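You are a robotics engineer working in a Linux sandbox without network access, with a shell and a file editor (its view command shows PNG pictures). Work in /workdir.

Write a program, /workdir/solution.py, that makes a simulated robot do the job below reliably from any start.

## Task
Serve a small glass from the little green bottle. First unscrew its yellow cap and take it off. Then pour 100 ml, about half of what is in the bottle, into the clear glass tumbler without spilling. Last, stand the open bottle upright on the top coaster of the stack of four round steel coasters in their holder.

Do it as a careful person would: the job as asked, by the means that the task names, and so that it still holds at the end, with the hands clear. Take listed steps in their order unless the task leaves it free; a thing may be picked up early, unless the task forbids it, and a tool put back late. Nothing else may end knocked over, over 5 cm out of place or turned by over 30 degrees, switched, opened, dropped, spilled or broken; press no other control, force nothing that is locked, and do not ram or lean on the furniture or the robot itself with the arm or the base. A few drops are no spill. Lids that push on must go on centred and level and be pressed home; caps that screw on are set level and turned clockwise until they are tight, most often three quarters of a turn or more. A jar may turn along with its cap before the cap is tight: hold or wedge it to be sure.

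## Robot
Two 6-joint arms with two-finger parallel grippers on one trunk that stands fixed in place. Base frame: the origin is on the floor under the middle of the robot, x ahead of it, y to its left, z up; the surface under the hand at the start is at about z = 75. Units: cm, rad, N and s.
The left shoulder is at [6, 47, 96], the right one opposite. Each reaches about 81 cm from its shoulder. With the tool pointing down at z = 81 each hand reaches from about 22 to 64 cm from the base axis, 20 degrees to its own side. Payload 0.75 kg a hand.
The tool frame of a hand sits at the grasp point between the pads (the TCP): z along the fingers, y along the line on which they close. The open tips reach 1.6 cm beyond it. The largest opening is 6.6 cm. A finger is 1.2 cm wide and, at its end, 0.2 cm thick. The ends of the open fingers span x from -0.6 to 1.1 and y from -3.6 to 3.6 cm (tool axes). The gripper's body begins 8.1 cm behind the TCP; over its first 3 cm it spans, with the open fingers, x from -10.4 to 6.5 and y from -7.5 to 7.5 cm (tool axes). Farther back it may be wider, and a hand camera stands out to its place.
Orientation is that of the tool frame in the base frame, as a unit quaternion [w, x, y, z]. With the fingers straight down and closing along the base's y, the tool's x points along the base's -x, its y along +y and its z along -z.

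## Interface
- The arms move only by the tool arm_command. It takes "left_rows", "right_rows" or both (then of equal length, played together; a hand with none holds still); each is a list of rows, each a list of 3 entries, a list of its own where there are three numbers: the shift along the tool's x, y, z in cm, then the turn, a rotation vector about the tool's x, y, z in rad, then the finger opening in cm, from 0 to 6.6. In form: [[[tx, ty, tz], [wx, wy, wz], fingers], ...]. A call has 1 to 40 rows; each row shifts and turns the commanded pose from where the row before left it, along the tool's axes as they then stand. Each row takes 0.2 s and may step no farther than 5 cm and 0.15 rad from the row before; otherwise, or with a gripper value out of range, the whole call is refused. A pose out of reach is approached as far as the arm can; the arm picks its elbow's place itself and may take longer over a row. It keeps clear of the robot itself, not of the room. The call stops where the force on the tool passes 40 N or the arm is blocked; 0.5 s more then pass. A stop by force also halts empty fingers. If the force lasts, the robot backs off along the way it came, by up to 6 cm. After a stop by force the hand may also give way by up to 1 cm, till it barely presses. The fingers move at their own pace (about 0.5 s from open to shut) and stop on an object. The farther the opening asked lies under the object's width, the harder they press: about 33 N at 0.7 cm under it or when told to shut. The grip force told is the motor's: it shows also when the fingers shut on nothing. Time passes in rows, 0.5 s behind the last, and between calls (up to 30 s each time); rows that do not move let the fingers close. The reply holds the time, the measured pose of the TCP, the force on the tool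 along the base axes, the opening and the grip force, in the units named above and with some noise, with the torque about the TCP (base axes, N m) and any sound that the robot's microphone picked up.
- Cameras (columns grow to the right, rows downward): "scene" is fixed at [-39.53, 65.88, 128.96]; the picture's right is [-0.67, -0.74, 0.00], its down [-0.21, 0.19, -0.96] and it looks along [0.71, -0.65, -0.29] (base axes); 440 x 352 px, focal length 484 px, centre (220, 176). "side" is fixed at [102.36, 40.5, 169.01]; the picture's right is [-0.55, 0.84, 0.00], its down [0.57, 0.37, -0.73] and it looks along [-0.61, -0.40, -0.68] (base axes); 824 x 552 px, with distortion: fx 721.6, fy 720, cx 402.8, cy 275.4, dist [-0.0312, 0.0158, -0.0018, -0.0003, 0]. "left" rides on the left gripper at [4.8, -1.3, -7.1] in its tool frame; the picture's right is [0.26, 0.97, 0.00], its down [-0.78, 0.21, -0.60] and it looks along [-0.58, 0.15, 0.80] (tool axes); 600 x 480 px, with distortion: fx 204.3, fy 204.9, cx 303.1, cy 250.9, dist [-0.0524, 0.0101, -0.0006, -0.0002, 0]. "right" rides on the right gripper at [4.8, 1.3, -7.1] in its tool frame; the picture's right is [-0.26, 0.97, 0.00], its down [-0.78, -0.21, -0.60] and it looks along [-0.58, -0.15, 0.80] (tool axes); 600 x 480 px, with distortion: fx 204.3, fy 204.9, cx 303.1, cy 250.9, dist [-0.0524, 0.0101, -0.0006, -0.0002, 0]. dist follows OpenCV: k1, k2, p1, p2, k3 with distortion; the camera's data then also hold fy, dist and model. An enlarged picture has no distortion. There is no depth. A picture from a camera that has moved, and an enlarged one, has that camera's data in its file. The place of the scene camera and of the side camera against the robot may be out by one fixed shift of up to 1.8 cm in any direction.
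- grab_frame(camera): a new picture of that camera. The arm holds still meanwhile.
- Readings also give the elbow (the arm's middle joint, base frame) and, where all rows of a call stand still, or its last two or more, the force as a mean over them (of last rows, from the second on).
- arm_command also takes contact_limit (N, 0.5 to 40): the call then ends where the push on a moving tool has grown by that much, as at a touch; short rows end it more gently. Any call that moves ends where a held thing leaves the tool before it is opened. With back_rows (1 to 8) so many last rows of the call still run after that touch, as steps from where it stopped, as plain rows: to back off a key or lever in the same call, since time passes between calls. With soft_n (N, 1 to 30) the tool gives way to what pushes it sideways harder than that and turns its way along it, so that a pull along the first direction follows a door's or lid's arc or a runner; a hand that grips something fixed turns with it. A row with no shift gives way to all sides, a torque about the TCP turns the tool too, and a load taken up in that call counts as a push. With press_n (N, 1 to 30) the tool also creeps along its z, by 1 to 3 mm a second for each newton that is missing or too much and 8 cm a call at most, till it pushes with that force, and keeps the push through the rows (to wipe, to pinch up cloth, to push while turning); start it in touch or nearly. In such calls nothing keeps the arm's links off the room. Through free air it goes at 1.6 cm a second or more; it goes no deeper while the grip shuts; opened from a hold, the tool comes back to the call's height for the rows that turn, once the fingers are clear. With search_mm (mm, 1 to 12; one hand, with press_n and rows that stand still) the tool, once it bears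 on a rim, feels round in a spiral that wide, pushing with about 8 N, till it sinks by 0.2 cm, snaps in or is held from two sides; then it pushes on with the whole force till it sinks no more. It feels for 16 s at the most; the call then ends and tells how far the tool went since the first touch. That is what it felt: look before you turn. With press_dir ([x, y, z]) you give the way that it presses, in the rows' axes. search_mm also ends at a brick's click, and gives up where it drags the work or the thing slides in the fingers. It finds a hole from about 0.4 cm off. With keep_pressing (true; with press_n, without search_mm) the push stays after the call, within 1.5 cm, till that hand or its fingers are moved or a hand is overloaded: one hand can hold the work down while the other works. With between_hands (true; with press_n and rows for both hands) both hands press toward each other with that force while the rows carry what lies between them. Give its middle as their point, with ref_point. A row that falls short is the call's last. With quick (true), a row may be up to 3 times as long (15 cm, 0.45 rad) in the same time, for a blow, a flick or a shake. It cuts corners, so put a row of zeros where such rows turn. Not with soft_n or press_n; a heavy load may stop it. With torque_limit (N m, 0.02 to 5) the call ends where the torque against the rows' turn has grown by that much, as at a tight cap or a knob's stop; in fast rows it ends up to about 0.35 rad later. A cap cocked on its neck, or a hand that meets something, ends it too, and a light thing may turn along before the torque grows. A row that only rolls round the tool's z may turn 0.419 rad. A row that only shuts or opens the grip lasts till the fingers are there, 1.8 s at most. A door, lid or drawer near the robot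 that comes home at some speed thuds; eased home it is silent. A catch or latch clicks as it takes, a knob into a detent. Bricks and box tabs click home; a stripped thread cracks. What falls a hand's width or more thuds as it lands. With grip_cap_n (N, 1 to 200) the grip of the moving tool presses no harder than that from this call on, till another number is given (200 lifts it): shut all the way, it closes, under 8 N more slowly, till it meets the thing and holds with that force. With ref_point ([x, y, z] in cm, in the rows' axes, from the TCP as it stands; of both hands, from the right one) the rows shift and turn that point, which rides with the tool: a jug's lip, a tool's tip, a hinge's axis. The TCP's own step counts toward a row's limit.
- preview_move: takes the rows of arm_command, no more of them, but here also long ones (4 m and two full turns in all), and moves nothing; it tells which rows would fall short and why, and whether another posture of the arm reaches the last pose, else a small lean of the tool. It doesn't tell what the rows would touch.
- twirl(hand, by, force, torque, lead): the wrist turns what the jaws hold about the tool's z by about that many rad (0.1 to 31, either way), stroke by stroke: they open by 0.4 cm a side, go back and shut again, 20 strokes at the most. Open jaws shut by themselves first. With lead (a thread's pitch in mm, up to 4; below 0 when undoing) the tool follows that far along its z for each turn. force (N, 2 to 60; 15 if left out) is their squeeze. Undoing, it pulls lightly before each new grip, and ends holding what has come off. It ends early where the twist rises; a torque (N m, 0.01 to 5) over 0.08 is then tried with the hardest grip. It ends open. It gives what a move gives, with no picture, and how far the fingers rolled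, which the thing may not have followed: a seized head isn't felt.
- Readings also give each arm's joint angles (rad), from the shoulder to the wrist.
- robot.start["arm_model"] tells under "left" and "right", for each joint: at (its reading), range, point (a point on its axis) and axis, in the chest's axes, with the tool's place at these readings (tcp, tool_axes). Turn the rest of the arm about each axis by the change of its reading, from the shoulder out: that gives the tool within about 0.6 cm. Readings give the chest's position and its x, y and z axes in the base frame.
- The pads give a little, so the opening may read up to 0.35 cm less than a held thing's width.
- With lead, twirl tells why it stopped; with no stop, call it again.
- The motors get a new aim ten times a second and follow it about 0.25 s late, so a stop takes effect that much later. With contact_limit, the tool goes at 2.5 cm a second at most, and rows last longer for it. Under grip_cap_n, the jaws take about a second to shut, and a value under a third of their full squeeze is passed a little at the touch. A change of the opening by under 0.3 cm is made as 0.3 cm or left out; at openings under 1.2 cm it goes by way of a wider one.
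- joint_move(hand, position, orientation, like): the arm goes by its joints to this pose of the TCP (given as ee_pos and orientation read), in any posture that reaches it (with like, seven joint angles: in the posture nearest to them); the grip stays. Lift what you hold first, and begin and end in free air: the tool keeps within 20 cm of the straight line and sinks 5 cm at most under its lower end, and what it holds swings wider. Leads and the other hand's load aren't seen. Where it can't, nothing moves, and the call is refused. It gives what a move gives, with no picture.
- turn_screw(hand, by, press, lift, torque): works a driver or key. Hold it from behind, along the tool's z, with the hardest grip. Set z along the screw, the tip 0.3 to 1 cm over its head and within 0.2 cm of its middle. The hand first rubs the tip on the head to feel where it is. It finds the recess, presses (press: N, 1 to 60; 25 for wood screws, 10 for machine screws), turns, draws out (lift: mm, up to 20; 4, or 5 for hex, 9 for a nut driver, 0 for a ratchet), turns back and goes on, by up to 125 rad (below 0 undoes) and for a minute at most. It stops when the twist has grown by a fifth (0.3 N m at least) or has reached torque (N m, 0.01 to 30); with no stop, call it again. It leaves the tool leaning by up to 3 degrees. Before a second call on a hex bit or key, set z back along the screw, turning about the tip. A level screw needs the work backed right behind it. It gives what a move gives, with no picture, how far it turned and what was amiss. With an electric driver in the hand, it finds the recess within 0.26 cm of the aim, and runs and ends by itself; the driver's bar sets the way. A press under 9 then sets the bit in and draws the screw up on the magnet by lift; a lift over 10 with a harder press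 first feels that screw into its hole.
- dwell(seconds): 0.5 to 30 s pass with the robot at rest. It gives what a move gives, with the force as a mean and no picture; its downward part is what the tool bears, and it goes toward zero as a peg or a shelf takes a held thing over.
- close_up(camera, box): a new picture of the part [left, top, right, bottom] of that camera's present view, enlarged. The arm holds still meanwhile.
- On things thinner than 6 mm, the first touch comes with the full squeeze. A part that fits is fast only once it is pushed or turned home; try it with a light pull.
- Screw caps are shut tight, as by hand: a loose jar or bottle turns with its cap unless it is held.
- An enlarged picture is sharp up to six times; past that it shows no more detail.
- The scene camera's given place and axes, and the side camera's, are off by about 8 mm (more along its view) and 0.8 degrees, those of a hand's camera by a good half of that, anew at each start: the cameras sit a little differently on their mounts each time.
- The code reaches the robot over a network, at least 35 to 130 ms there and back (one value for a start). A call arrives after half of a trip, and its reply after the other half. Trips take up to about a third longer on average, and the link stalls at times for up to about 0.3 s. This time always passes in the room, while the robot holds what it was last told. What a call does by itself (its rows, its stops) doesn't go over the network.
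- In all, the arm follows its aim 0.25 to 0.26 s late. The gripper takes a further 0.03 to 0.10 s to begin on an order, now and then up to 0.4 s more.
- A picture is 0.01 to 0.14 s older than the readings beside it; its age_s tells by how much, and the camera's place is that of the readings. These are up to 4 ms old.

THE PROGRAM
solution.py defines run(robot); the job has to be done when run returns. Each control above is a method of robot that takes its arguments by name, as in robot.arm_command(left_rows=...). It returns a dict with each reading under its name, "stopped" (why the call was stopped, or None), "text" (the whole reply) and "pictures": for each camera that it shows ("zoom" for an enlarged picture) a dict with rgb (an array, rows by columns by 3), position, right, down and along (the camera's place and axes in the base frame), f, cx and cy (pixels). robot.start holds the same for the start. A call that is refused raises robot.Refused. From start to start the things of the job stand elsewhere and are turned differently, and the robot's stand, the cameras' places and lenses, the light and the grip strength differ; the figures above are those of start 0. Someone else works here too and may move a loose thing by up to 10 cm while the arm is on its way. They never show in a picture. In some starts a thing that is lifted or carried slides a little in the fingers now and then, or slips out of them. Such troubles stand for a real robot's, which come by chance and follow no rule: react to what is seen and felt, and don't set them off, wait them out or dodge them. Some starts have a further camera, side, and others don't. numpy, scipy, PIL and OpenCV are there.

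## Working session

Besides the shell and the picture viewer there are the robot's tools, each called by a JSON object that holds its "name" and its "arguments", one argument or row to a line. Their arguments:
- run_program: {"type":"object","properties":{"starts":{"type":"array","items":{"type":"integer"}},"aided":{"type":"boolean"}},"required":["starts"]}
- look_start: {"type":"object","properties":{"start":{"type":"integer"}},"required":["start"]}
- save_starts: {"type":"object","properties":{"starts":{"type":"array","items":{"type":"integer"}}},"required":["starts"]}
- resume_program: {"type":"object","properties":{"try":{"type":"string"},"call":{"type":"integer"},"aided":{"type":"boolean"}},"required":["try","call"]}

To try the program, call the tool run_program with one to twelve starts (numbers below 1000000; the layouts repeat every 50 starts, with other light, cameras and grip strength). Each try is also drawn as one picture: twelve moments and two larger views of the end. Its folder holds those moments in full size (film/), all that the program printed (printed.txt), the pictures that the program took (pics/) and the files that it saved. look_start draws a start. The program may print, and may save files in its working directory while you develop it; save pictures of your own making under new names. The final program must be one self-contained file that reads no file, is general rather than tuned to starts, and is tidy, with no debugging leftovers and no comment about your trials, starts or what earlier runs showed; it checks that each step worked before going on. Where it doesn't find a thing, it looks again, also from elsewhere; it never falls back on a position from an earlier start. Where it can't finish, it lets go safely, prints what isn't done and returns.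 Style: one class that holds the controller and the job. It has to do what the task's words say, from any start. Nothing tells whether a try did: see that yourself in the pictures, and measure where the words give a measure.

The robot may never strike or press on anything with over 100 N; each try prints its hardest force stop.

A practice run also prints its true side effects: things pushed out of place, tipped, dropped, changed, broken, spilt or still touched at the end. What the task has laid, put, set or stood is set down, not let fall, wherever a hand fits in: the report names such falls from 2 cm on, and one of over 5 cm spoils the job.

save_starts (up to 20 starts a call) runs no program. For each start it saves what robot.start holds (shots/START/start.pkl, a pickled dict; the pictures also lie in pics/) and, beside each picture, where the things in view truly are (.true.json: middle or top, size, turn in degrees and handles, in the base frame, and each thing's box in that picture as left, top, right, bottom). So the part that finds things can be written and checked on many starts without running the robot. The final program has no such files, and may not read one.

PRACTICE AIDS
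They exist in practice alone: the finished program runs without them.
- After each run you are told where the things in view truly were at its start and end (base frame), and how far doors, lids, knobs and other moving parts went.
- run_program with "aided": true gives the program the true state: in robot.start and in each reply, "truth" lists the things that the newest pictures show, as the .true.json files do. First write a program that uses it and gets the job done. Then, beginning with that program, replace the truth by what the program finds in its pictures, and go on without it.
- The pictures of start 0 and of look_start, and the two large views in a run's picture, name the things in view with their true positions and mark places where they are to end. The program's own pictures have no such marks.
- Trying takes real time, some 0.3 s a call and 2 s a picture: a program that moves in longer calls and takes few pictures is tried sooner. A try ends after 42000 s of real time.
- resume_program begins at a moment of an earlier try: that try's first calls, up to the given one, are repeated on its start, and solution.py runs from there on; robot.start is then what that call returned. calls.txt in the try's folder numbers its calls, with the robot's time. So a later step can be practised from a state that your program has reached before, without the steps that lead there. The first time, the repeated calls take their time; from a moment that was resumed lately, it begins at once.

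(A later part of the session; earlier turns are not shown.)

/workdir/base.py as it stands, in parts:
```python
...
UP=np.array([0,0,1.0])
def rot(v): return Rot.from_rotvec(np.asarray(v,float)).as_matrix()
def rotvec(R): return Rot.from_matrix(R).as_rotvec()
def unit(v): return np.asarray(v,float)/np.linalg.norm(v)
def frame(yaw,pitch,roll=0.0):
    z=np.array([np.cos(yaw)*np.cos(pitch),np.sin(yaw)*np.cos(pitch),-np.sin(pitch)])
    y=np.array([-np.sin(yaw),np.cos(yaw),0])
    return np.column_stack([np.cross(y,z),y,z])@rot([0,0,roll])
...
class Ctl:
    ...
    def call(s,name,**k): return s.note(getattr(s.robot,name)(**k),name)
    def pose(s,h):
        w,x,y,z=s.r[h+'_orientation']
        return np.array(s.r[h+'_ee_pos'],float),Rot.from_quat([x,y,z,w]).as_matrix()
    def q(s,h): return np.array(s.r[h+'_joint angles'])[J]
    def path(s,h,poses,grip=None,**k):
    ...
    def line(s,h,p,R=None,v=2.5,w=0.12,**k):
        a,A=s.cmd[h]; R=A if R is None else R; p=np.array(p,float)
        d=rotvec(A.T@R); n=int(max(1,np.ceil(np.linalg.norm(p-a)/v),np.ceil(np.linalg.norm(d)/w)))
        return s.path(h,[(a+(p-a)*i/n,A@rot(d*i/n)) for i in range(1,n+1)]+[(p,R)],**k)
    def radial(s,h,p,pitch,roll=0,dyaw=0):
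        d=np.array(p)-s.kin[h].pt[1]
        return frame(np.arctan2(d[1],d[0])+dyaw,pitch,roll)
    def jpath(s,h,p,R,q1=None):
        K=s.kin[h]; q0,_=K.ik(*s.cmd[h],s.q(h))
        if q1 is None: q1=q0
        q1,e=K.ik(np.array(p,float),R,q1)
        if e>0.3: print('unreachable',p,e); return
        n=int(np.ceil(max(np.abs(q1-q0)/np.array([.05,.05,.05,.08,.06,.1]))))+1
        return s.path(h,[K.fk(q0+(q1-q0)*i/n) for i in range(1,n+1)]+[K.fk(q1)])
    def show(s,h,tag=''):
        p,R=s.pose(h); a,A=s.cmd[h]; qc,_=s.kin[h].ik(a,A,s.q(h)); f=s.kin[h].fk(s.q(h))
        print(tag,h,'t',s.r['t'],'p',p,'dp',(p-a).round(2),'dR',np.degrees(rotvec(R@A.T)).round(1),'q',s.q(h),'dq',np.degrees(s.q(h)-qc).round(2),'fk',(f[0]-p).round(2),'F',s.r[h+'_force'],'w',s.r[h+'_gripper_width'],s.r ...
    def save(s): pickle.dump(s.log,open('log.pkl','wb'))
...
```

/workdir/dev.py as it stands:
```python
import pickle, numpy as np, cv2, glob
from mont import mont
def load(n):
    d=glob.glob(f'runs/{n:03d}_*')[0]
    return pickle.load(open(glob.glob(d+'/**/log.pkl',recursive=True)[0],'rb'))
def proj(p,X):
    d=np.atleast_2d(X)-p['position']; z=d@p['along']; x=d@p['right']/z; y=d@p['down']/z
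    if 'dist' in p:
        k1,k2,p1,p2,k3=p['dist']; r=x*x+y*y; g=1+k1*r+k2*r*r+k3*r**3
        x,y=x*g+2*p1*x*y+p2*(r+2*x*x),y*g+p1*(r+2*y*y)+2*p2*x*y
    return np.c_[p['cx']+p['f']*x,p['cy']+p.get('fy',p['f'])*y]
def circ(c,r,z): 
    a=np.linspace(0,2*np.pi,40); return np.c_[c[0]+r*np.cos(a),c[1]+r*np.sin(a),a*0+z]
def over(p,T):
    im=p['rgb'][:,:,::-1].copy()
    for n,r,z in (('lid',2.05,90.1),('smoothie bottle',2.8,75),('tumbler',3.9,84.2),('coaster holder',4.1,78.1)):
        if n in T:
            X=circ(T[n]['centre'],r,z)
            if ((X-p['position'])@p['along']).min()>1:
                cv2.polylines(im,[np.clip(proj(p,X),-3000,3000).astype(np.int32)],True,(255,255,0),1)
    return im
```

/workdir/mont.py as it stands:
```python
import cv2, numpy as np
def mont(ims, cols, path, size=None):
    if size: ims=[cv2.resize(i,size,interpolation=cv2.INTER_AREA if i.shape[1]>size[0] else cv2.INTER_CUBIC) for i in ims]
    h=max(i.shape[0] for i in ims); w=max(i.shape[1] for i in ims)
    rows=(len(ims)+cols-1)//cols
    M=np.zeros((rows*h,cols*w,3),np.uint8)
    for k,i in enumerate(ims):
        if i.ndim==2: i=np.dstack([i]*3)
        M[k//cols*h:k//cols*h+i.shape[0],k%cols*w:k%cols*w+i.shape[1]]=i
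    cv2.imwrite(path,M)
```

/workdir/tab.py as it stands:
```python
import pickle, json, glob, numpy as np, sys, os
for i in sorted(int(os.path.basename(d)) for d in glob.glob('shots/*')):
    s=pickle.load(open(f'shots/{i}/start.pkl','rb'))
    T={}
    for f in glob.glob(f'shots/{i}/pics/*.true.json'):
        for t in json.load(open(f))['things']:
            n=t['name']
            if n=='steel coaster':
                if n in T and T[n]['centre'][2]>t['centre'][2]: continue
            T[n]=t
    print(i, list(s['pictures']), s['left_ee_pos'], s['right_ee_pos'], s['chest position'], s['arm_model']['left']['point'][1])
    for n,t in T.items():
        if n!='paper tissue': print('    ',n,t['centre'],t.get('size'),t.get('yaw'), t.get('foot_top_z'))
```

View /workdir/v/h.png

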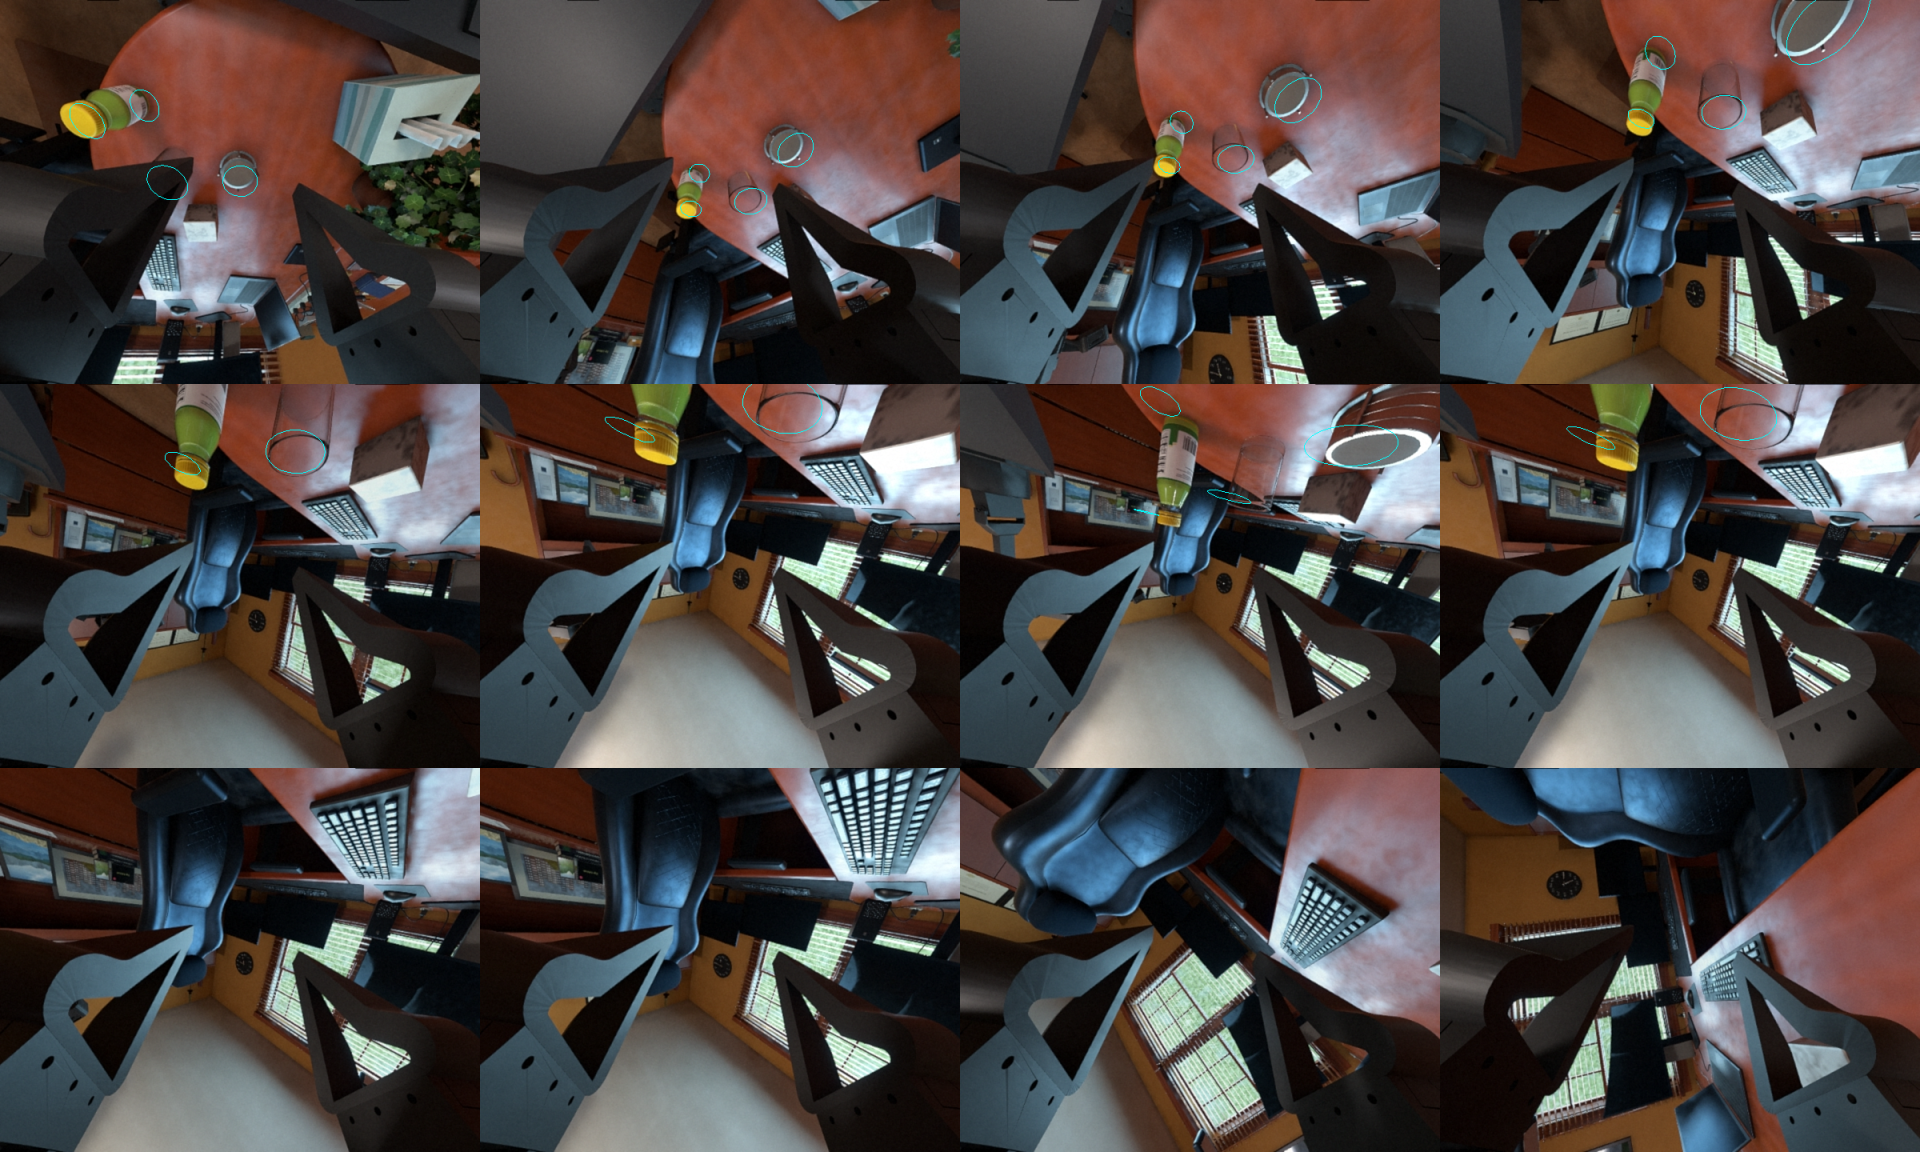

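```bash
cd /workdir
cat >> base.py <<'E'
def project(p,X):
    d=np.atleast_2d(X)-p['position']; z=np.maximum(d@p['along'],0.5); x=d@p['right']/z; y=d@p['down']/z
    if 'dist' in p:
        k1,k2,p1,p2,k3=p['dist']; r=np.minimum(x*x+y*y,4); g=1+k1*r+k2*r*r+k3*r**3
        x,y=x*g+2*p1*x*y+p2*(r+2*x*x),y*g+p1*(r+2*y*y)+2*p2*x*y
    return np.c_[p['cx']+p['f']*x,p['cy']+p.get('fy',p['f'])*y]
def zoom(c,cam,X,rad):
    p=c.call('grab_frame',camera=cam)['pictures'][cam] if cam in('left','right') else c.robot.start['pictures'][cam]
    u,v=project(p,X)[0]; h=p['f']*rad/((np.array(X)-p['position'])@p['along']); H,W=p['rgb'].shape[:2]
    b=[int(max(0,u-h*W/H)),int(max(0,v-h)),int(min(W,u+h*W/H)),int(min(H,v+h))]
    if b[2]-b[0]>20 and b[3]-b[1]>20: c.call('close_up',camera=cam,box=b)
def settle(c,h,p,R,n=3,tol=0.1):
    for i in range(n):
        a,A=c.pose(h); e=np.array(p)-a; w=rotvec(R@A.T)
        if np.linalg.norm(e)<tol and np.linalg.norm(w)<0.01: break
        c.line(h,c.cmd[h][0]+e,rot(w)@c.cmd[h][1])
D=np.radians
E
cat > exp.py <<'E'
def run(robot):
    c=Ctl(robot); T=c.truth
    try:
        B=np.array(T['smoothie bottle']['centre']); G=np.array(T['tumbler']['centre'])
        c.jpath('right',[28,-20,106],c.radial('right',[28,-20,106],D(80)))
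        c.call('grab_frame',camera='right'); c.call('close_up',camera='right',box=[200,160,420,300])
        R=c.radial('left',B,D(15)); h=unit([R[0,2],R[1,2],0]); g=np.r_[B[:2],82.6]
        c.jpath('left',g-9*h+[0,0,14],R,np.r_[c.q('left')[:3],0,0,0])
        for back,up in((8,3),(6,0),(3.5,0)):
            p=g-back*h+[0,0,up]; c.line('left',p,R); settle(c,'left',p,R); c.show('left')
            c.call('grab_frame',camera='left'); c.call('close_up',camera='left',box=[150,0,450,480])
        zoom(c,'side',g,14)
        c.line('left',g,R,v=1); settle(c,'left',g,R); c.call('grab_frame',camera='left'); zoom(c,'side',g,14)
        c.line('left',c.cmd['left'][0],grip=4.7); c.call('dwell',seconds=1); c.show('left'); c.call('grab_frame',camera='left')
        print(T['smoothie bottle'])
        c.line('left',g+[0,0,3],v=1); c.show('left'); c.call('grab_frame',camera='left'); print(T['smoothie bottle'])
        W=np.array([33,-1,82.9]); R=c.radial('left',W,D(15))
        c.line('left',W+[0,0,3],R,v=1.5); c.line('left',W,R,v=1); settle(c,'left',W,R); c.show('left'); c.call('grab_frame',camera='left'); print(T['smoothie bottle'],T['lid'])
        L=np.array(T['lid']['centre']); yaw=np.arctan2(R[1,2],R[0,2])+np.pi
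        Rr=frame(yaw,D(90))
        c.jpath('right',L+[0,0,12],Rr); 
        for up in (12,6,3):
            c.line('right',L+[0,0,up],Rr); settle(c,'right',L+[0,0,up],Rr); c.show('right'); zoom(c,'right',L,5)
        zoom(c,'side',L,16); zoom(c,'scene',L,16)
        print(c.r['text'])
    finally: c.save()
E
cat base.py exp.py > solution.py
```

```text
(no output)
```

{"name": "run_program", "arguments": {
  "starts": [1],
  "aided": true
}}

```text
start 1: the program ran to its end; ended at 51 s after 51 calls; force stops 0; side effects: smoothie bottle is still touched; picture: runs/006_start1/film.png
truly, at the start (base frame, cm): smoothie bottle middle [38.5, 0.8, 82.4], turned 38.0 degrees; tumbler middle [59.4, -6.1, 79.6], turned 12.0 degrees; steel coaster middle [46.0, 19.0, 77.7], turned -90.0 degrees; lid middle [38.5, 0.8, 89.4], turned 38.0 degrees; steel coaster middle [46.0, 19.0, 77.0], turned -90.0 degrees; steel coaster middle [46.0, 19.0, 76.3], turned -90.0 degrees; steel coaster middle [46.0, 19.0, 75.6], turned -90.0 degrees; coaster holder middle [46.0, 19.0, 76.8], turned -90.0 degrees; paper tissue middle [27.3, 42.5, 87.3], its own corners [[26.3, 44.9, 81.0], [28.1, 39.9, 81.0], [28.4, 39.6, 93.5], [26.4, 45.6, 93.5]], 5% lying open; marble paperweight middle [58.3, 21.0, 78.6], turned -80.0 degrees; tissue box middle [27.2, 42.5, 81.4], turned -70.0 degrees
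truly, at the end (base frame, cm): smoothie bottle middle [33.2, -0.8, 82.5], turned 32.0 degrees; tumbler middle [59.4, -6.1, 79.6], turned 12.0 degrees; steel coaster middle [46.0, 19.0, 77.7], turned -90.0 degrees; lid middle [33.4, -1.1, 89.5], turned 32.0 degrees; steel coaster middle [46.0, 19.0, 77.0], turned -90.0 degrees; steel coaster middle [46.0, 19.0, 76.3], turned -90.0 degrees; steel coaster middle [46.0, 19.0, 75.6], turned -90.0 degrees; coaster holder middle [46.0, 19.0, 76.8], turned -90.0 degrees; marble paperweight middle [58.3, 21.0, 78.6], turned -80.0 degrees; near keyboard ctrl key middle [71.1, 0.3, 76.9], slid to -0.0 (shut 0.0, open 0.4); near keyboard accent key middle [70.7, 7.9, 77.1], slid to -0.0 (shut 0.0, open 0.4); near keyboard caps key middle [71.5, 4.2, 77.0], slid to -0.0 (shut 0.0, open 0.4); near keyboard tab key middle [71.2, 6.0, 77.0], slid to -0.0 (shut 0.0, open 0.4); near keyboard shift key middle [72.0, 2.3, 76.9], slid to -0.0 (shut 0.0, open 0.4); near keyboard escape key middle [70.7, 10.4, 77.2], slid to -0.0 (shut 0.0, open 0.4); near keyboard fn key middle [73.4, 0.4, 76.9], slid to -0.0 (shut 0.0, open 0.4)
truly, parts that move: near keyboard escape key slides from 0 (shut) to 4 (open) mm: -0 at the start, -0 to -0 on the way, -0 at the end; near keyboard accent key slides from 0 (shut) to 4 (open) mm: -0 at the start, -0 to -0 on the way, -0 at the end; near keyboard tab key slides from 0 (shut) to 4 (open) mm: -0 at the start, -0 to -0 on the way, -0 at the end; near keyboard caps key slides from 0 (shut) to 4 (open) mm: -0 at the start, -0 to -0 on the way, -0 at the end; near keyboard ctrl key slides from 0 (shut) to 4 (open) mm: -0 at the start, -0 to -0 on the way, -0 at the end; near keyboard shift key slides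 from 0 (shut) to 4 (open) mm: -0 at the start, -0 to -0 on the way, -0 at the end; near keyboard one key slides from 0 (shut) to 4 (open) mm: -0 at the start, -0 to -0 on the way, -0 at the end; near keyboard fn key slides from 0 (shut) to 4 (open) mm: -0 at the start, -0 to -0 on the way, -0 at the end
 -0.63  0.22  0.25  0.25 -0.37] fk [ 0.02  0.03 -0.01] F [-7.8, 10.2, 7.8] w 5.17 18.7
{'name': 'smoothie bottle', 'centre': [38.6, 0.8, 82.4], 'size': [5.6, 5.6, 14.8], 'yaw': 39.0, 'tilt': 0, 'foot_top_z': [75.0, 89.8]}
 left t 27.8 p [38.25  1.13 83.18] dp [-0.25  0.33 -2.42] dR [ 2.2  1.5 -0. ] q [ 0.958  0.665  1.995 -0.002 -0.777 -0.002] dq [ 0.02  2.43 -0.26 -0.06  0.42 -0.13] fk [-0.   -0.03  0.04] F [8.0, -10.8, -19.6] w 5.17 19.2
{'name': 'smoothie bottle', 'centre': [38.3, 1.3, 83.0], 'size': [5.6, 5.6, 14.8], 'yaw': 38.0, 'tilt': 1, 'foot_top_z': [75.6, 90.5]}
 left t 34.4 p [33.23 -1.12 83.23] dp [ 0.64 -0.05  1.27] dR [-1.5 -1.2  0.6] q [ 1.058  0.684  2.033  0.005 -0.897 -0.002] dq [-0.4  -1.08 -0.07  0.43 -0.6  -0.62] fk [-0.04 -0.01  0.01] F [-2.8, 9.4, 8.8] w 5.1 19.6
{'name': 'smoothie bottle', 'centre': [33.2, -0.7, 82.5], 'size': [5.6, 5.6, 14.8], 'yaw': 32.0, 'tilt': 2, 'foot_top_z': [75.0, 90.0]} {'name': 'lid', 'centre': [33.3, -0.9, 89.5], 'size': [4.1, 4.1, 1.5], 'yaw': 32.0, 'tilt': 2, 'foot_top_z': [88.6, 90.3]}
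 right t 42.1 p [ 33.32  -0.91 101.47] dp [ 0.12 -0.22  0.3 ] dR [-0.1 -0.2 -0.5] q [ 1.037  0.733  0.597 -0.003  1.815 -1.045] dq [-0.13 -0.35 -0.01 -0.25  0.31  0.25] fk [-0.02  0.    0.03] F [-15.6, -28.8, -12.2] w 6.59 0.1
 right t 46.7 p [33.33 -0.94 95.5 ] dp [ 0.17  0.03 -1.5 ] dR [-1.4  0.3 -0. ] q [ 1.037  0.681  0.894 -0.002  1.566 -1.047] dq [ 0.08  1.78 -0.25 -0.43  0.02  0.05] fk [-0.06  0.   -0.03] F [17.1, 27.6, 4.2] w 6.59 0.1
 right t 51.0 p [33.34 -0.94 92.28] dp [ 0.21 -0.12  0.08] dR [-0.4 -0.2 -0.1] q [ 1.037  0.696  0.972 -0.003  1.478 -1.045] dq [-0.08  0.12 -0.48 -0.36  0.47  0.13] fk [-0.03  0.04  0.05] F [0.9, 0.8, 1.0] w 6.59 0.0
t: 51.0
left_ee_pos: [33.26, -1.2, 83.22]
left_orientation: [0.531, 0.396, 0.683, -0.308]
left_force: [-1.0, 5.2, 9.3]
left_moment: [0.03, -0.13, 0.01]
left_gripper_width: 5.1
left_grip_force: 19.6
left_joint angles: [1.058, 0.684, 0.0, 2.03, 0.009, -0.894, -0.003]
left_elbow: [17.6, 26.4, 115.51]
right_ee_pos: [33.34, -0.94, 92.28]
right_orientation: [0.003, 0.863, -0.505, 0.001]
right_force: [0.9, 0.8, 1.0]
right_moment: [-0.32, 0.05, 0.01]
right_gripper_width: 6.59
right_grip_force: 0.0
right_joint angles: [1.037, 0.696, 0.0, 0.972, -0.003, 1.478, -1.045]
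right_elbow: [18.1, -26.51, 115.2]
right joints allow a turn about the tool's z of: [4.014, -1.92]
chest position: [-0.01, 0.01, 96.02]
chest axes: [[1.0, 0.0, 0.0001], [0.0, 1.0, -0.0001], [-0.0001, 0.0001, 1.0]]
```

```bash
cd /workdir; head -8 runs/006_start1/printed.txt | cut -c1-250; cat > pics.py <<'E'
import sys
from dev import *
n=int(sys.argv[1]); L=load(n)
P=[(i,k,p) for i,e in enumerate(L) if i>0 for k,p in e['r']['pictures'].items()]
if len(sys.argv)==2: print(' '.join(f'{j}:{i}{k[0]}' for j,(i,k,p) in enumerate(P))); sys.exit()
sel=eval(sys.argv[2]); ims=[]
for j in sel:
    if j>=len(P): continue
    i,k,p=P[j]; im=p['rgb'][:,:,::-1].copy(); s=min(480/im.shape[1],384/im.shape[0])*(float(sys.argv[4]) if len(sys.argv)>4 else 1); im=cv2.resize(im,None,fx=s,fy=s,interpolation=cv2.INTER_AREA)
    cv2.putText(im,f'{j}:{i} {k}',(3,14),0,0.5,(255,255,0),1); ims.append(im)
mont(ims,int(sys.argv[3]) if len(sys.argv)>3 else 4,'v/h.png')
E
python3 pics.py 6; python3 pics.py 6 "[1,2,4,6,7,8,9,13,15,19,20,21]"
```

```text
 left t 15.0 p [33.89  7.3  85.66] dp [-0.13 -0.01  0.45] dR [ 0.2 -0.2 -0.2] q [ 0.955  0.506  2.314 -0.01  -0.988 -0.003] dq [ 0.13 -1.09  0.37 -0.01  0.61 -0.24] fk [0.   0.   0.08] F [-7.7, 9.1, 8.1] w 6.59 0.1
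 left t 17.4 p [35.08  5.69 82.64] dp [0.06 0.05 0.45] dR [-0.1 -0.2  0.3] q [ 0.958  0.639  2.213  0.003 -1.018 -0.002] dq [-0.02 -0.74  0.24  0.3   0.39 -0.19] fk [ 0.02  0.02 -0.05] F [-6.8, 7.8, 8.9] w 6.59 0.1
 left t 19.7 p [36.48  3.7  82.53] dp [-0.01  0.1   0.36] dR [ 0.  -0.1  0.1] q [ 0.958  0.667  2.119  0.002 -0.949 -0.002] dq [-0.03 -0.7   0.42  0.1   0.24 -0.09] fk [ 0.    0.01 -0.01] F [-4.9, 9.1, 9.2] w 6.59 0.0
 left t 26.1 p [38.51  0.65 82.56] dp [-0.02 -0.03  0.42] dR [-0.  -0.2  0.1] q [ 0.96   0.716  1.972  0.005 -0.853 -0.007] dq [ 0.07 -0.63  0.22  0.25  0.25 -0.37] fk [ 0.02  0.03 -0.01] F [-7.8, 10.2, 7.8] w 5.17 18.7
{'name': 'smoothie bottle', 'centre': [38.6, 0.8, 82.4], 'size': [5.6, 5.6, 14.8], 'yaw': 39.0, 'tilt': 0, 'foot_top_z': [75.0, 89.8]}
 left t 27.8 p [38.25  1.13 83.18] dp [-0.25  0.33 -2.42] dR [ 2.2  1.5 -0. ] q [ 0.958  0.665  1.995 -0.002 -0.777 -0.002] dq [ 0.02  2.43 -0.26 -0.06  0.42 -0.13] fk [-0.   -0.03  0.04] F [8.0, -10.8, -19.6] w 5.17 19.2
{'name': 'smoothie bottle', 'centre': [38.3, 1.3, 83.0], 'size': [5.6, 5.6, 14.8], 'yaw': 38.0, 'tilt': 1, 'foot_top_z': [75.6, 90.5]}
 left t 34.4 p [33.23 -1.12 83.23] dp [ 0.64 -0.05  1.27] dR [-1.5 -1.2  0.6] q [ 1.058  0.684  2.033  0.005 -0.897 -0.002] dq [-0.4  -1.08 -0.07  0.43 -0.6  -0.62] fk [-0.04 -0.01  0.01] F [-2.8, 9.4, 8.8] w 5.1 19.6
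0:2r 1:3z 2:7l 3:8z 4:11l 5:12z 6:15l 7:16z 8:17z 9:20l 10:21z 11:24l 12:26l 13:32l 14:36r 15:37z 16:42r 17:43z 18:48r 19:49z 20:50z 21:51z
```

View /workdir/v/h.png

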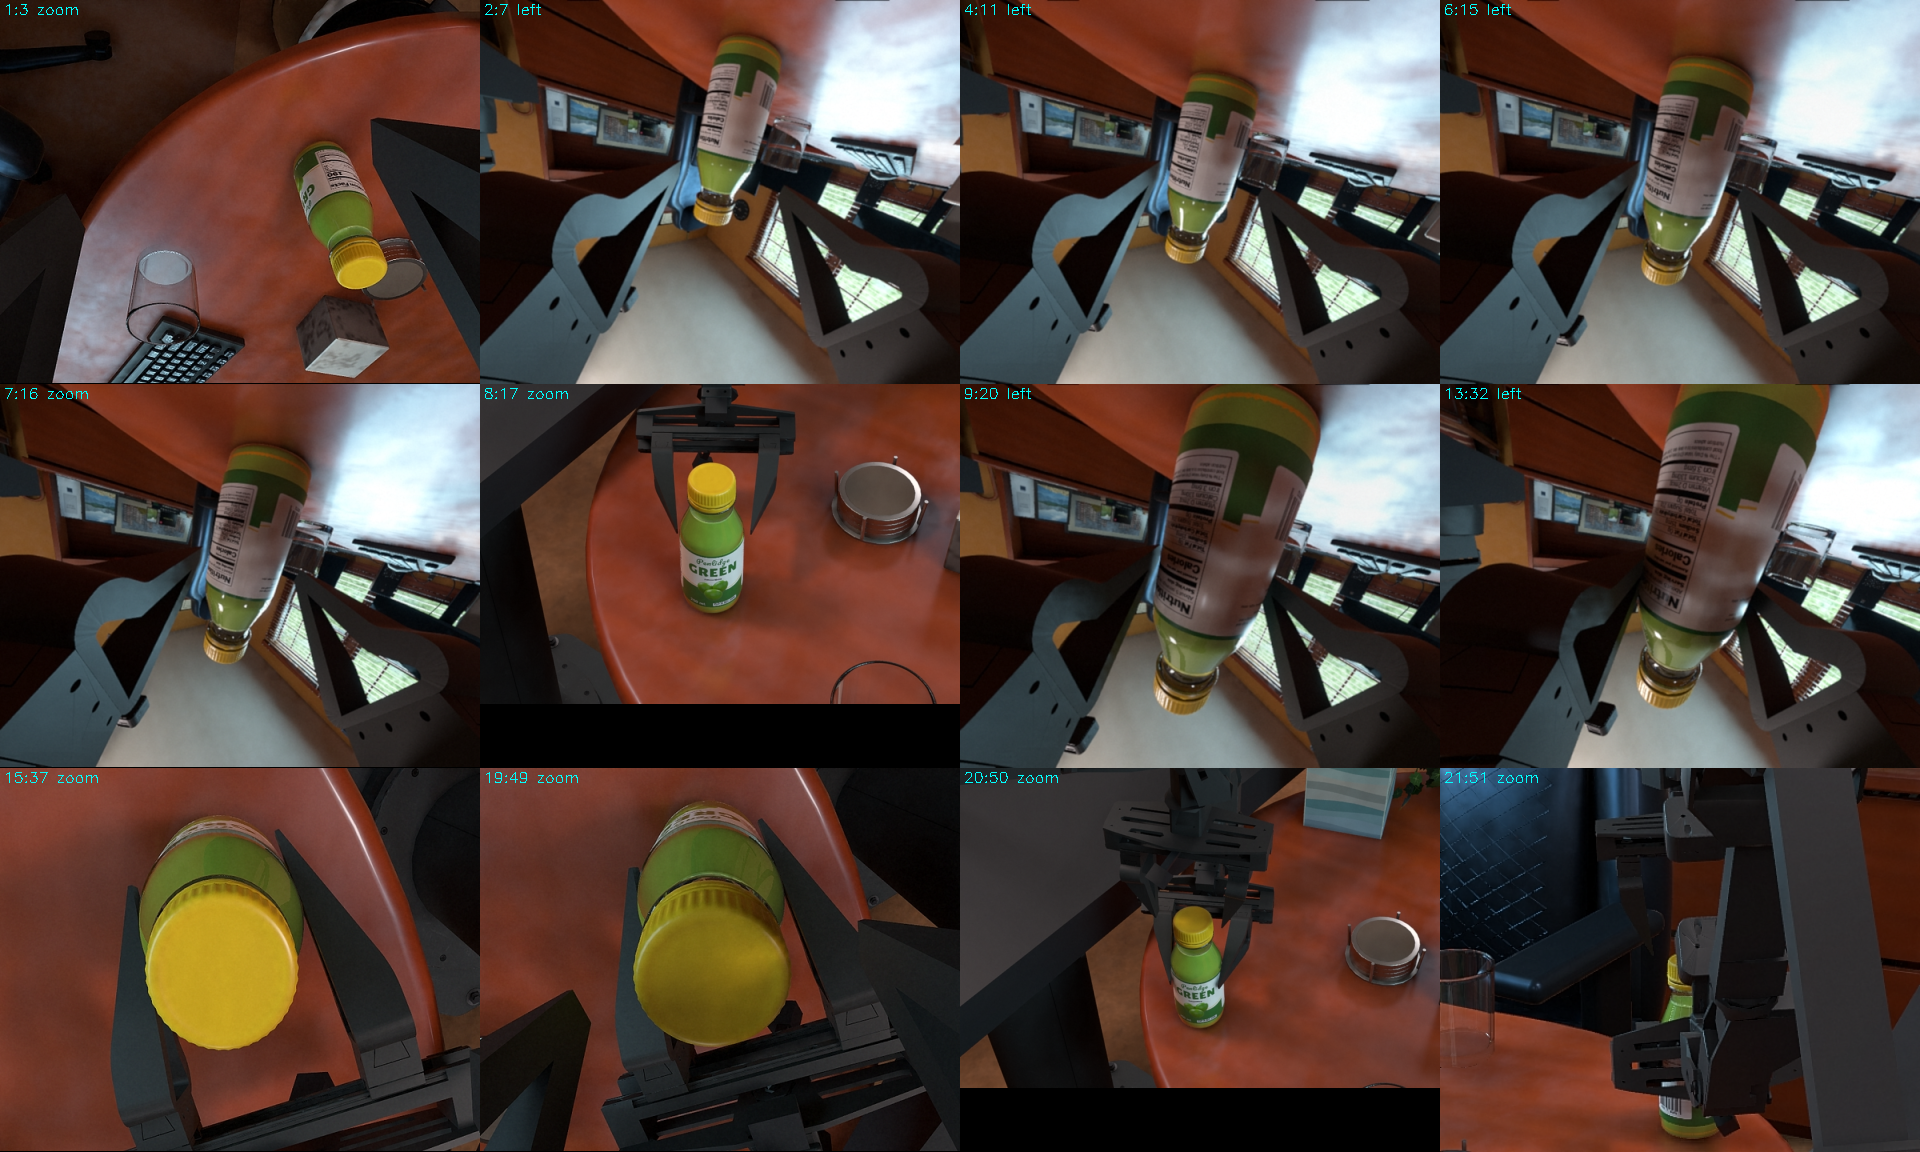

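```bash
cd /workdir; python3 - <<'E'
s=open('exp.py').read()
s=s.replace("c.call('grab_frame',camera='left'); c.call('close_up',camera='left',box=[150,0,450,480])","pass").replace("for up in (12,6,3)","for up in (3,)").replace("; zoom(c,'side',g,14)","").replace("        zoom(c,'side',g,14)\n","").replace("grip=4.7","grip=4.0")
s=s.replace("""        zoom(c,'side',L,16); zoom(c,'scene',L,16)
        print(c.r['text'])
""","""        p=L+[0,0,0.6]; c.line('right',p,Rr,v=1); settle(c,'right',p,Rr); zoom(c,'right',L,5); zoom(c,'side',L,8); zoom(c,'left',L,5)
        for k in range(5):
            r=c.call('twirl',hand='right',by=-4,force=40,torque=2,lead=-3)
            print([l for l in r['text'].split('\\n') if not l.startswith(('left_','right_','chest'))]); c.show('right'); c.show('left')
            zoom(c,'left',L,5); print(T['smoothie bottle'],T['lid'])
            if r['right_grip_force']>3: break
        zoom(c,'side',L,8)
""")
open('exp.py','w').write(s)
E
cat base.py exp.py > solution.py
```

```text
(no output)
```

{"name": "run_program", "arguments": {
  "starts": [1],
  "aided": true
}}

```text
start 1: the program ran to its end; ended at 78 s after 46 calls; force stops 0; side effects: smoothie bottle is still touched; smoothie bottle/cap is still touched; picture: runs/007_start1/film.png
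truly, at the start (base frame, cm): smoothie bottle middle [38.5, 0.8, 82.4], turned 38.0 degrees; tumbler middle [59.4, -6.1, 79.6], turned 12.0 degrees; steel coaster middle [46.0, 19.0, 77.7], turned -90.0 degrees; lid middle [38.5, 0.8, 89.4], turned 38.0 degrees; steel coaster middle [46.0, 19.0, 77.0], turned -90.0 degrees; steel coaster middle [46.0, 19.0, 76.3], turned -90.0 degrees; steel coaster middle [46.0, 19.0, 75.6], turned -90.0 degrees; coaster holder middle [46.0, 19.0, 76.8], turned -90.0 degrees; paper tissue middle [27.3, 42.5, 87.3], its own corners [[26.3, 44.9, 81.0], [28.1, 39.9, 81.0], [28.4, 39.6, 93.5], [26.4, 45.6, 93.5]], 5% lying open; marble paperweight middle [58.3, 21.0, 78.6], turned -80.0 degrees; tissue box middle [27.2, 42.5, 81.4], turned -70.0 degrees
truly, at the end (base frame, cm): smoothie bottle middle [33.0, -1.0, 82.5], turned 35.0 degrees; tumbler middle [59.4, -6.1, 79.6], turned 12.0 degrees; steel coaster middle [46.0, 19.0, 77.7], turned -90.0 degrees; lid middle [33.2, -1.4, 89.6], turned 125.0 degrees; steel coaster middle [46.0, 19.0, 77.0], turned -90.0 degrees; steel coaster middle [46.0, 19.0, 76.3], turned -90.0 degrees; steel coaster middle [46.0, 19.0, 75.6], turned -90.0 degrees; coaster holder middle [46.0, 19.0, 76.8], turned -90.0 degrees; marble paperweight middle [58.3, 21.0, 78.6], turned -80.0 degrees; near keyboard ctrl key middle [71.1, 0.3, 76.9], slid to -0.0 (shut 0.0, open 0.4); near keyboard accent key middle [70.7, 7.9, 77.1], slid to -0.0 (shut 0.0, open 0.4); near keyboard caps key middle [71.5, 4.2, 77.0], slid to -0.0 (shut 0.0, open 0.4); near keyboard tab key middle [71.2, 6.0, 77.0], slid to -0.0 (shut 0.0, open 0.4); near keyboard shift key middle [72.0, 2.3, 76.9], slid to -0.0 (shut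 0.0, open 0.4); near keyboard escape key middle [70.7, 10.4, 77.2], slid to -0.0 (shut 0.0, open 0.4); near keyboard fn key middle [73.4, 0.4, 76.9], slid to -0.0 (shut 0.0, open 0.4)
truly, parts that move: near keyboard escape key slides from 0 (shut) to 4 (open) mm: -0 at the start, -0 to -0 on the way, -0 at the end; near keyboard accent key slides from 0 (shut) to 4 (open) mm: -0 at the start, -0 to -0 on the way, -0 at the end; near keyboard tab key slides from 0 (shut) to 4 (open) mm: -0 at the start, -0 to -0 on the way, -0 at the end; near keyboard caps key slides from 0 (shut) to 4 (open) mm: -0 at the start, -0 to -0 on the way, -0 at the end; near keyboard ctrl key slides from 0 (shut) to 4 (open) mm: -0 at the start, -0 to -0 on the way, -0 at the end; near keyboard shift key slides from 0 (shut) to 4 (open) mm: -0 at the start, -0 to -0 on the way, -0 at the end; near keyboard one key slides from 0 (shut) to 4 (open) mm: -0 at the start, -0 to -0 on the way, -0 at the end; near keyboard fn key slides from 0 (shut) to 4 (open) mm: -0 at the start, -0 to -0 on the way, -0 at the end
[-2.9, 5.5, 8.7] w 6.59 0.0
 left t 20.4 p [36.5  3.6 82.6] dp [-0.06  0.03  0.5 ] dR [-0.1 -0.7 -0.1] q [ 0.958  0.667  2.117 -0.002 -0.949 -0.005] dq [ 0.01 -0.73  0.49 -0.13 -0.17 -0.48] fk [-0.03  0.02 -0.02] F [-7.9, 9.3, 8.1] w 6.59 0.1
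 left t 26.8 p [38.49  0.63 82.57] dp [0.01 0.05 0.32] dR [ 0.1 -0.2  0. ] q [ 0.958  0.717  1.972 -0.005 -0.857  0.   ] dq [-0.1  -0.6   0.27 -0.15  0.33 -0.16] fk [0.01 0.02 0.  ] F [-5.7, 7.5, 7.2] w 5.07 32.7
{'name': 'smoothie bottle', 'centre': [38.6, 0.8, 82.4], 'size': [5.6, 5.6, 14.8], 'yaw': 38.0, 'tilt': 0, 'foot_top_z': [75.0, 89.8]}
 left t 28.5 p [38.22  1.13 83.22] dp [-0.28  0.33 -2.38] dR [ 2.   1.3 -0. ] q [ 0.956  0.668  1.998 -0.009 -0.792  0.003] dq [ 0.01  2.44 -0.12 -0.07  0.1  -0.16] fk [0.01 0.01 0.02] F [7.5, -11.5, -20.6] w 5.07 33.1
{'name': 'smoothie bottle', 'centre': [38.3, 1.3, 83.0], 'size': [5.6, 5.6, 14.8], 'yaw': 38.0, 'tilt': 1, 'foot_top_z': [75.6, 90.5]}
 left t 34.6 p [32.84 -1.11 82.76] dp [-0.15  0.33 -0.75] dR [ 1.5  0.5 -0.2] q [ 1.059  0.688  2.037 -0.007 -0.89  -0.003] dq [-0.15  0.22  0.47 -0.22  0.85 -0.29] fk [ 0.04  0.05 -0.  ] F [-5.8, 8.1, 0.0] w 5.07 33.4
{'name': 'smoothie bottle', 'centre': [33.0, -0.9, 82.6], 'size': [5.6, 5.6, 14.8], 'yaw': 32.0, 'tilt': 1, 'foot_top_z': [75.1, 90.0]} {'name': 'lid', 'centre': [32.9, -0.8, 89.6], 'size': [4.1, 4.1, 1.5], 'yaw': 32.0, 'tilt': 1, 'foot_top_z': [88.8, 90.4]}
 right t 44.9 p [32.75 -0.85 92.8 ] dp [ 0.13 -0.16 -1.27] dR [-1.3  0.3 -0.2] q [ 1.045  0.679  0.988 -0.002  1.477 -1.04 ] dq [-0.12  1.22  0.32 -0.42 -0.16  0.08] fk [ 0.03 -0.07 -0.03] F [3.2, 5.0, -2.5] w 6.59 0.1
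STOP twirl the arm has no room for the strokes
['t: 78.2', 'fingers rolled: -1.623', 'strokes: 5', 'stopped: the arm has no room for the strokes']
 right t 78.2 p [33.15 -0.91 89.99] dp [0.39 0.   0.23] dR [ -0.2   0.3 115.8] q [ 1.044  0.705  1.033 -0.014  1.407 -3.06 ] dq [   0.03    0.03   -0.59   -0.99    0.16 -115.69] fk [-0.03  0.01  0.05] F [12.6, 19.4, 7.2] w 3.88 32.8
 left t 78.2 p [32.94 -1.24 82.66] dp [-0.05  0.2  -0.85] dR [1.3 0.7 0. ] q [ 1.059  0.693  2.028 -0.007 -0.887  0.005] dq [-0.15  0.5  -0.05 -0.22  1.02  0.17] fk [ 0.04 -0.    0.04] F [-0.5, -0.4, -2.5] w 5.03 32.9
{'name': 'smoothie bottle', 'centre': [33.0, -1.0, 82.5], 'size': [5.6, 5.6, 14.8], 'yaw': 35.0, 'tilt': 3, 'foot_top_z': [74.9, 90.1]} {'name': 'lid', 'centre': [33.2, -1.4, 89.6], 'size': [4.1, 4.1, 1.5], 'yaw': 125.0, 'tilt': 3, 'foot_top_z': [88.7, 90.5]}
```

```bash
cd /workdir; tail -n +9 runs/007_start1/printed.txt | cut -c1-400; python3 pics.py 7
```

```text
{'name': 'smoothie bottle', 'centre': [33.0, -0.9, 82.6], 'size': [5.6, 5.6, 14.8], 'yaw': 32.0, 'tilt': 1, 'foot_top_z': [75.1, 90.0]} {'name': 'lid', 'centre': [32.9, -0.8, 89.6], 'size': [4.1, 4.1, 1.5], 'yaw': 32.0, 'tilt': 1, 'foot_top_z': [88.8, 90.4]}
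 right t 44.9 p [32.75 -0.85 92.8 ] dp [ 0.13 -0.16 -1.27] dR [-1.3  0.3 -0.2] q [ 1.045  0.679  0.988 -0.002  1.477 -1.04 ] dq [-0.12  1.22  0.32 -0.42 -0.16  0.08] fk [ 0.03 -0.07 -0.03] F [3.2, 5.0, -2.5] w 6.59 0.1
STOP twirl the arm has no room for the strokes
['t: 78.2', 'fingers rolled: -1.623', 'strokes: 5', 'stopped: the arm has no room for the strokes']
 right t 78.2 p [33.15 -0.91 89.99] dp [0.39 0.   0.23] dR [ -0.2   0.3 115.8] q [ 1.044  0.705  1.033 -0.014  1.407 -3.06 ] dq [   0.03    0.03   -0.59   -0.99    0.16 -115.69] fk [-0.03  0.01  0.05] F [12.6, 19.4, 7.2] w 3.88 32.8
 left t 78.2 p [32.94 -1.24 82.66] dp [-0.05  0.2  -0.85] dR [1.3 0.7 0. ] q [ 1.059  0.693  2.028 -0.007 -0.887  0.005] dq [-0.15  0.5  -0.05 -0.22  1.02  0.17] fk [ 0.04 -0.    0.04] F [-0.5, -0.4, -2.5] w 5.03 32.9
{'name': 'smoothie bottle', 'centre': [33.0, -1.0, 82.5], 'size': [5.6, 5.6, 14.8], 'yaw': 35.0, 'tilt': 3, 'foot_top_z': [74.9, 90.1]} {'name': 'lid', 'centre': [33.2, -1.4, 89.6], 'size': [4.1, 4.1, 1.5], 'yaw': 125.0, 'tilt': 3, 'foot_top_z': [88.7, 90.5]}
0:2r 1:3z 2:15l 3:18l 4:20l 5:26l 6:32r 7:33z 8:38r 9:39z 10:40z 11:41l 12:42z 13:44l 14:45z 15:46z
```

```bash
cd /workdir; python3 pics.py 7 "[7,9,10,12,14,15]" 3; sed -n 30,46p runs/007_start1/calls.txt
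```

```text
30 43.9 s arm_command
31 44.9 s arm_command
32 45.0 s grab_frame
33 45.1 s close_up
34 46.9 s arm_command
35 47.9 s arm_command
36 48.9 s arm_command
37 49.9 s arm_command
38 49.9 s grab_frame
39 50.0 s close_up
40 50.1 s close_up
41 50.2 s grab_frame
42 50.3 s close_up
43 78.2 s twirl
44 78.2 s grab_frame
45 78.3 s close_up
46 78.4 s close_up
```

View /workdir/v/h.png

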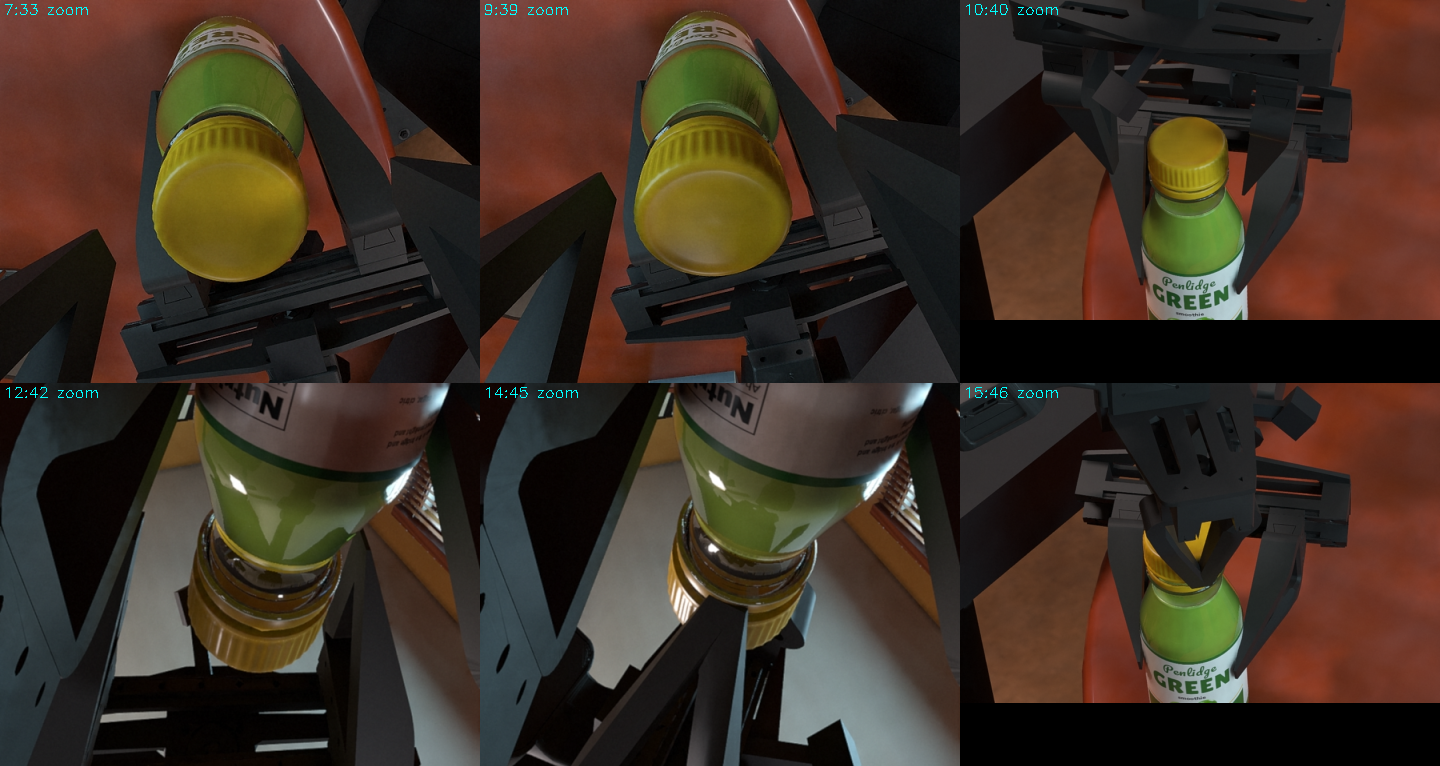

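```bash
cd /workdir; cat > exp.py <<'E'
def run(robot):
    print(list(robot.start))
    c=Ctl(robot); T=c.truth; c.grip['left']=4.0
    try:
        def roll(a,rise=0,step=0.35,**k):
            p,R=c.cmd['right']; n=int(np.ceil(abs(a)/step))
            return c.path('right',[(p+UP*rise*i/n,R@rot([0,0,a*i/n])) for i in range(1,n+1)],**k)
        def st(tag):
            l=T['lid']; b=T['smoothie bottle']
            print(tag,'t',c.r['t'],c.r['right_ee_pos'],c.q('right')[5],c.r['right_gripper_width'],c.r['right_force'],c.r['right_moment'],'L',c.r['left_ee_pos'],'lid',l['centre'],l['yaw'],l['tilt'],'b',b['centre'],b['yaw'],b['tilt'],[l for l in c.r['text'].split('\n') if not l.startswith(('left','right','chest','t:'))])
        for k in range(3):
            roll(2.6-c.q('right')[5]); st('back')
            c.path('right',[c.cmd['right']],grip=2.8); c.call('dwell',seconds=0.5); st('shut')
            for j in range(4):
                roll(-1.3,0.06,0.2); st('turn')
            p,R=c.cmd['right']; c.line('right',p+UP*2,v=1); st('pull')
            c.call('grab_frame',camera='left'); zoom(c,'side',p,8)
            if T['lid']['centre'][2]-T['smoothie bottle']['centre'][2]>8: break
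            c.line('right',p,v=1); st('unpull')
            c.path('right',[c.cmd['right']],grip=6.0); st('open')
    finally: c.save()
E
cat base.py exp.py > solution.py
```

```text
(no output)
```

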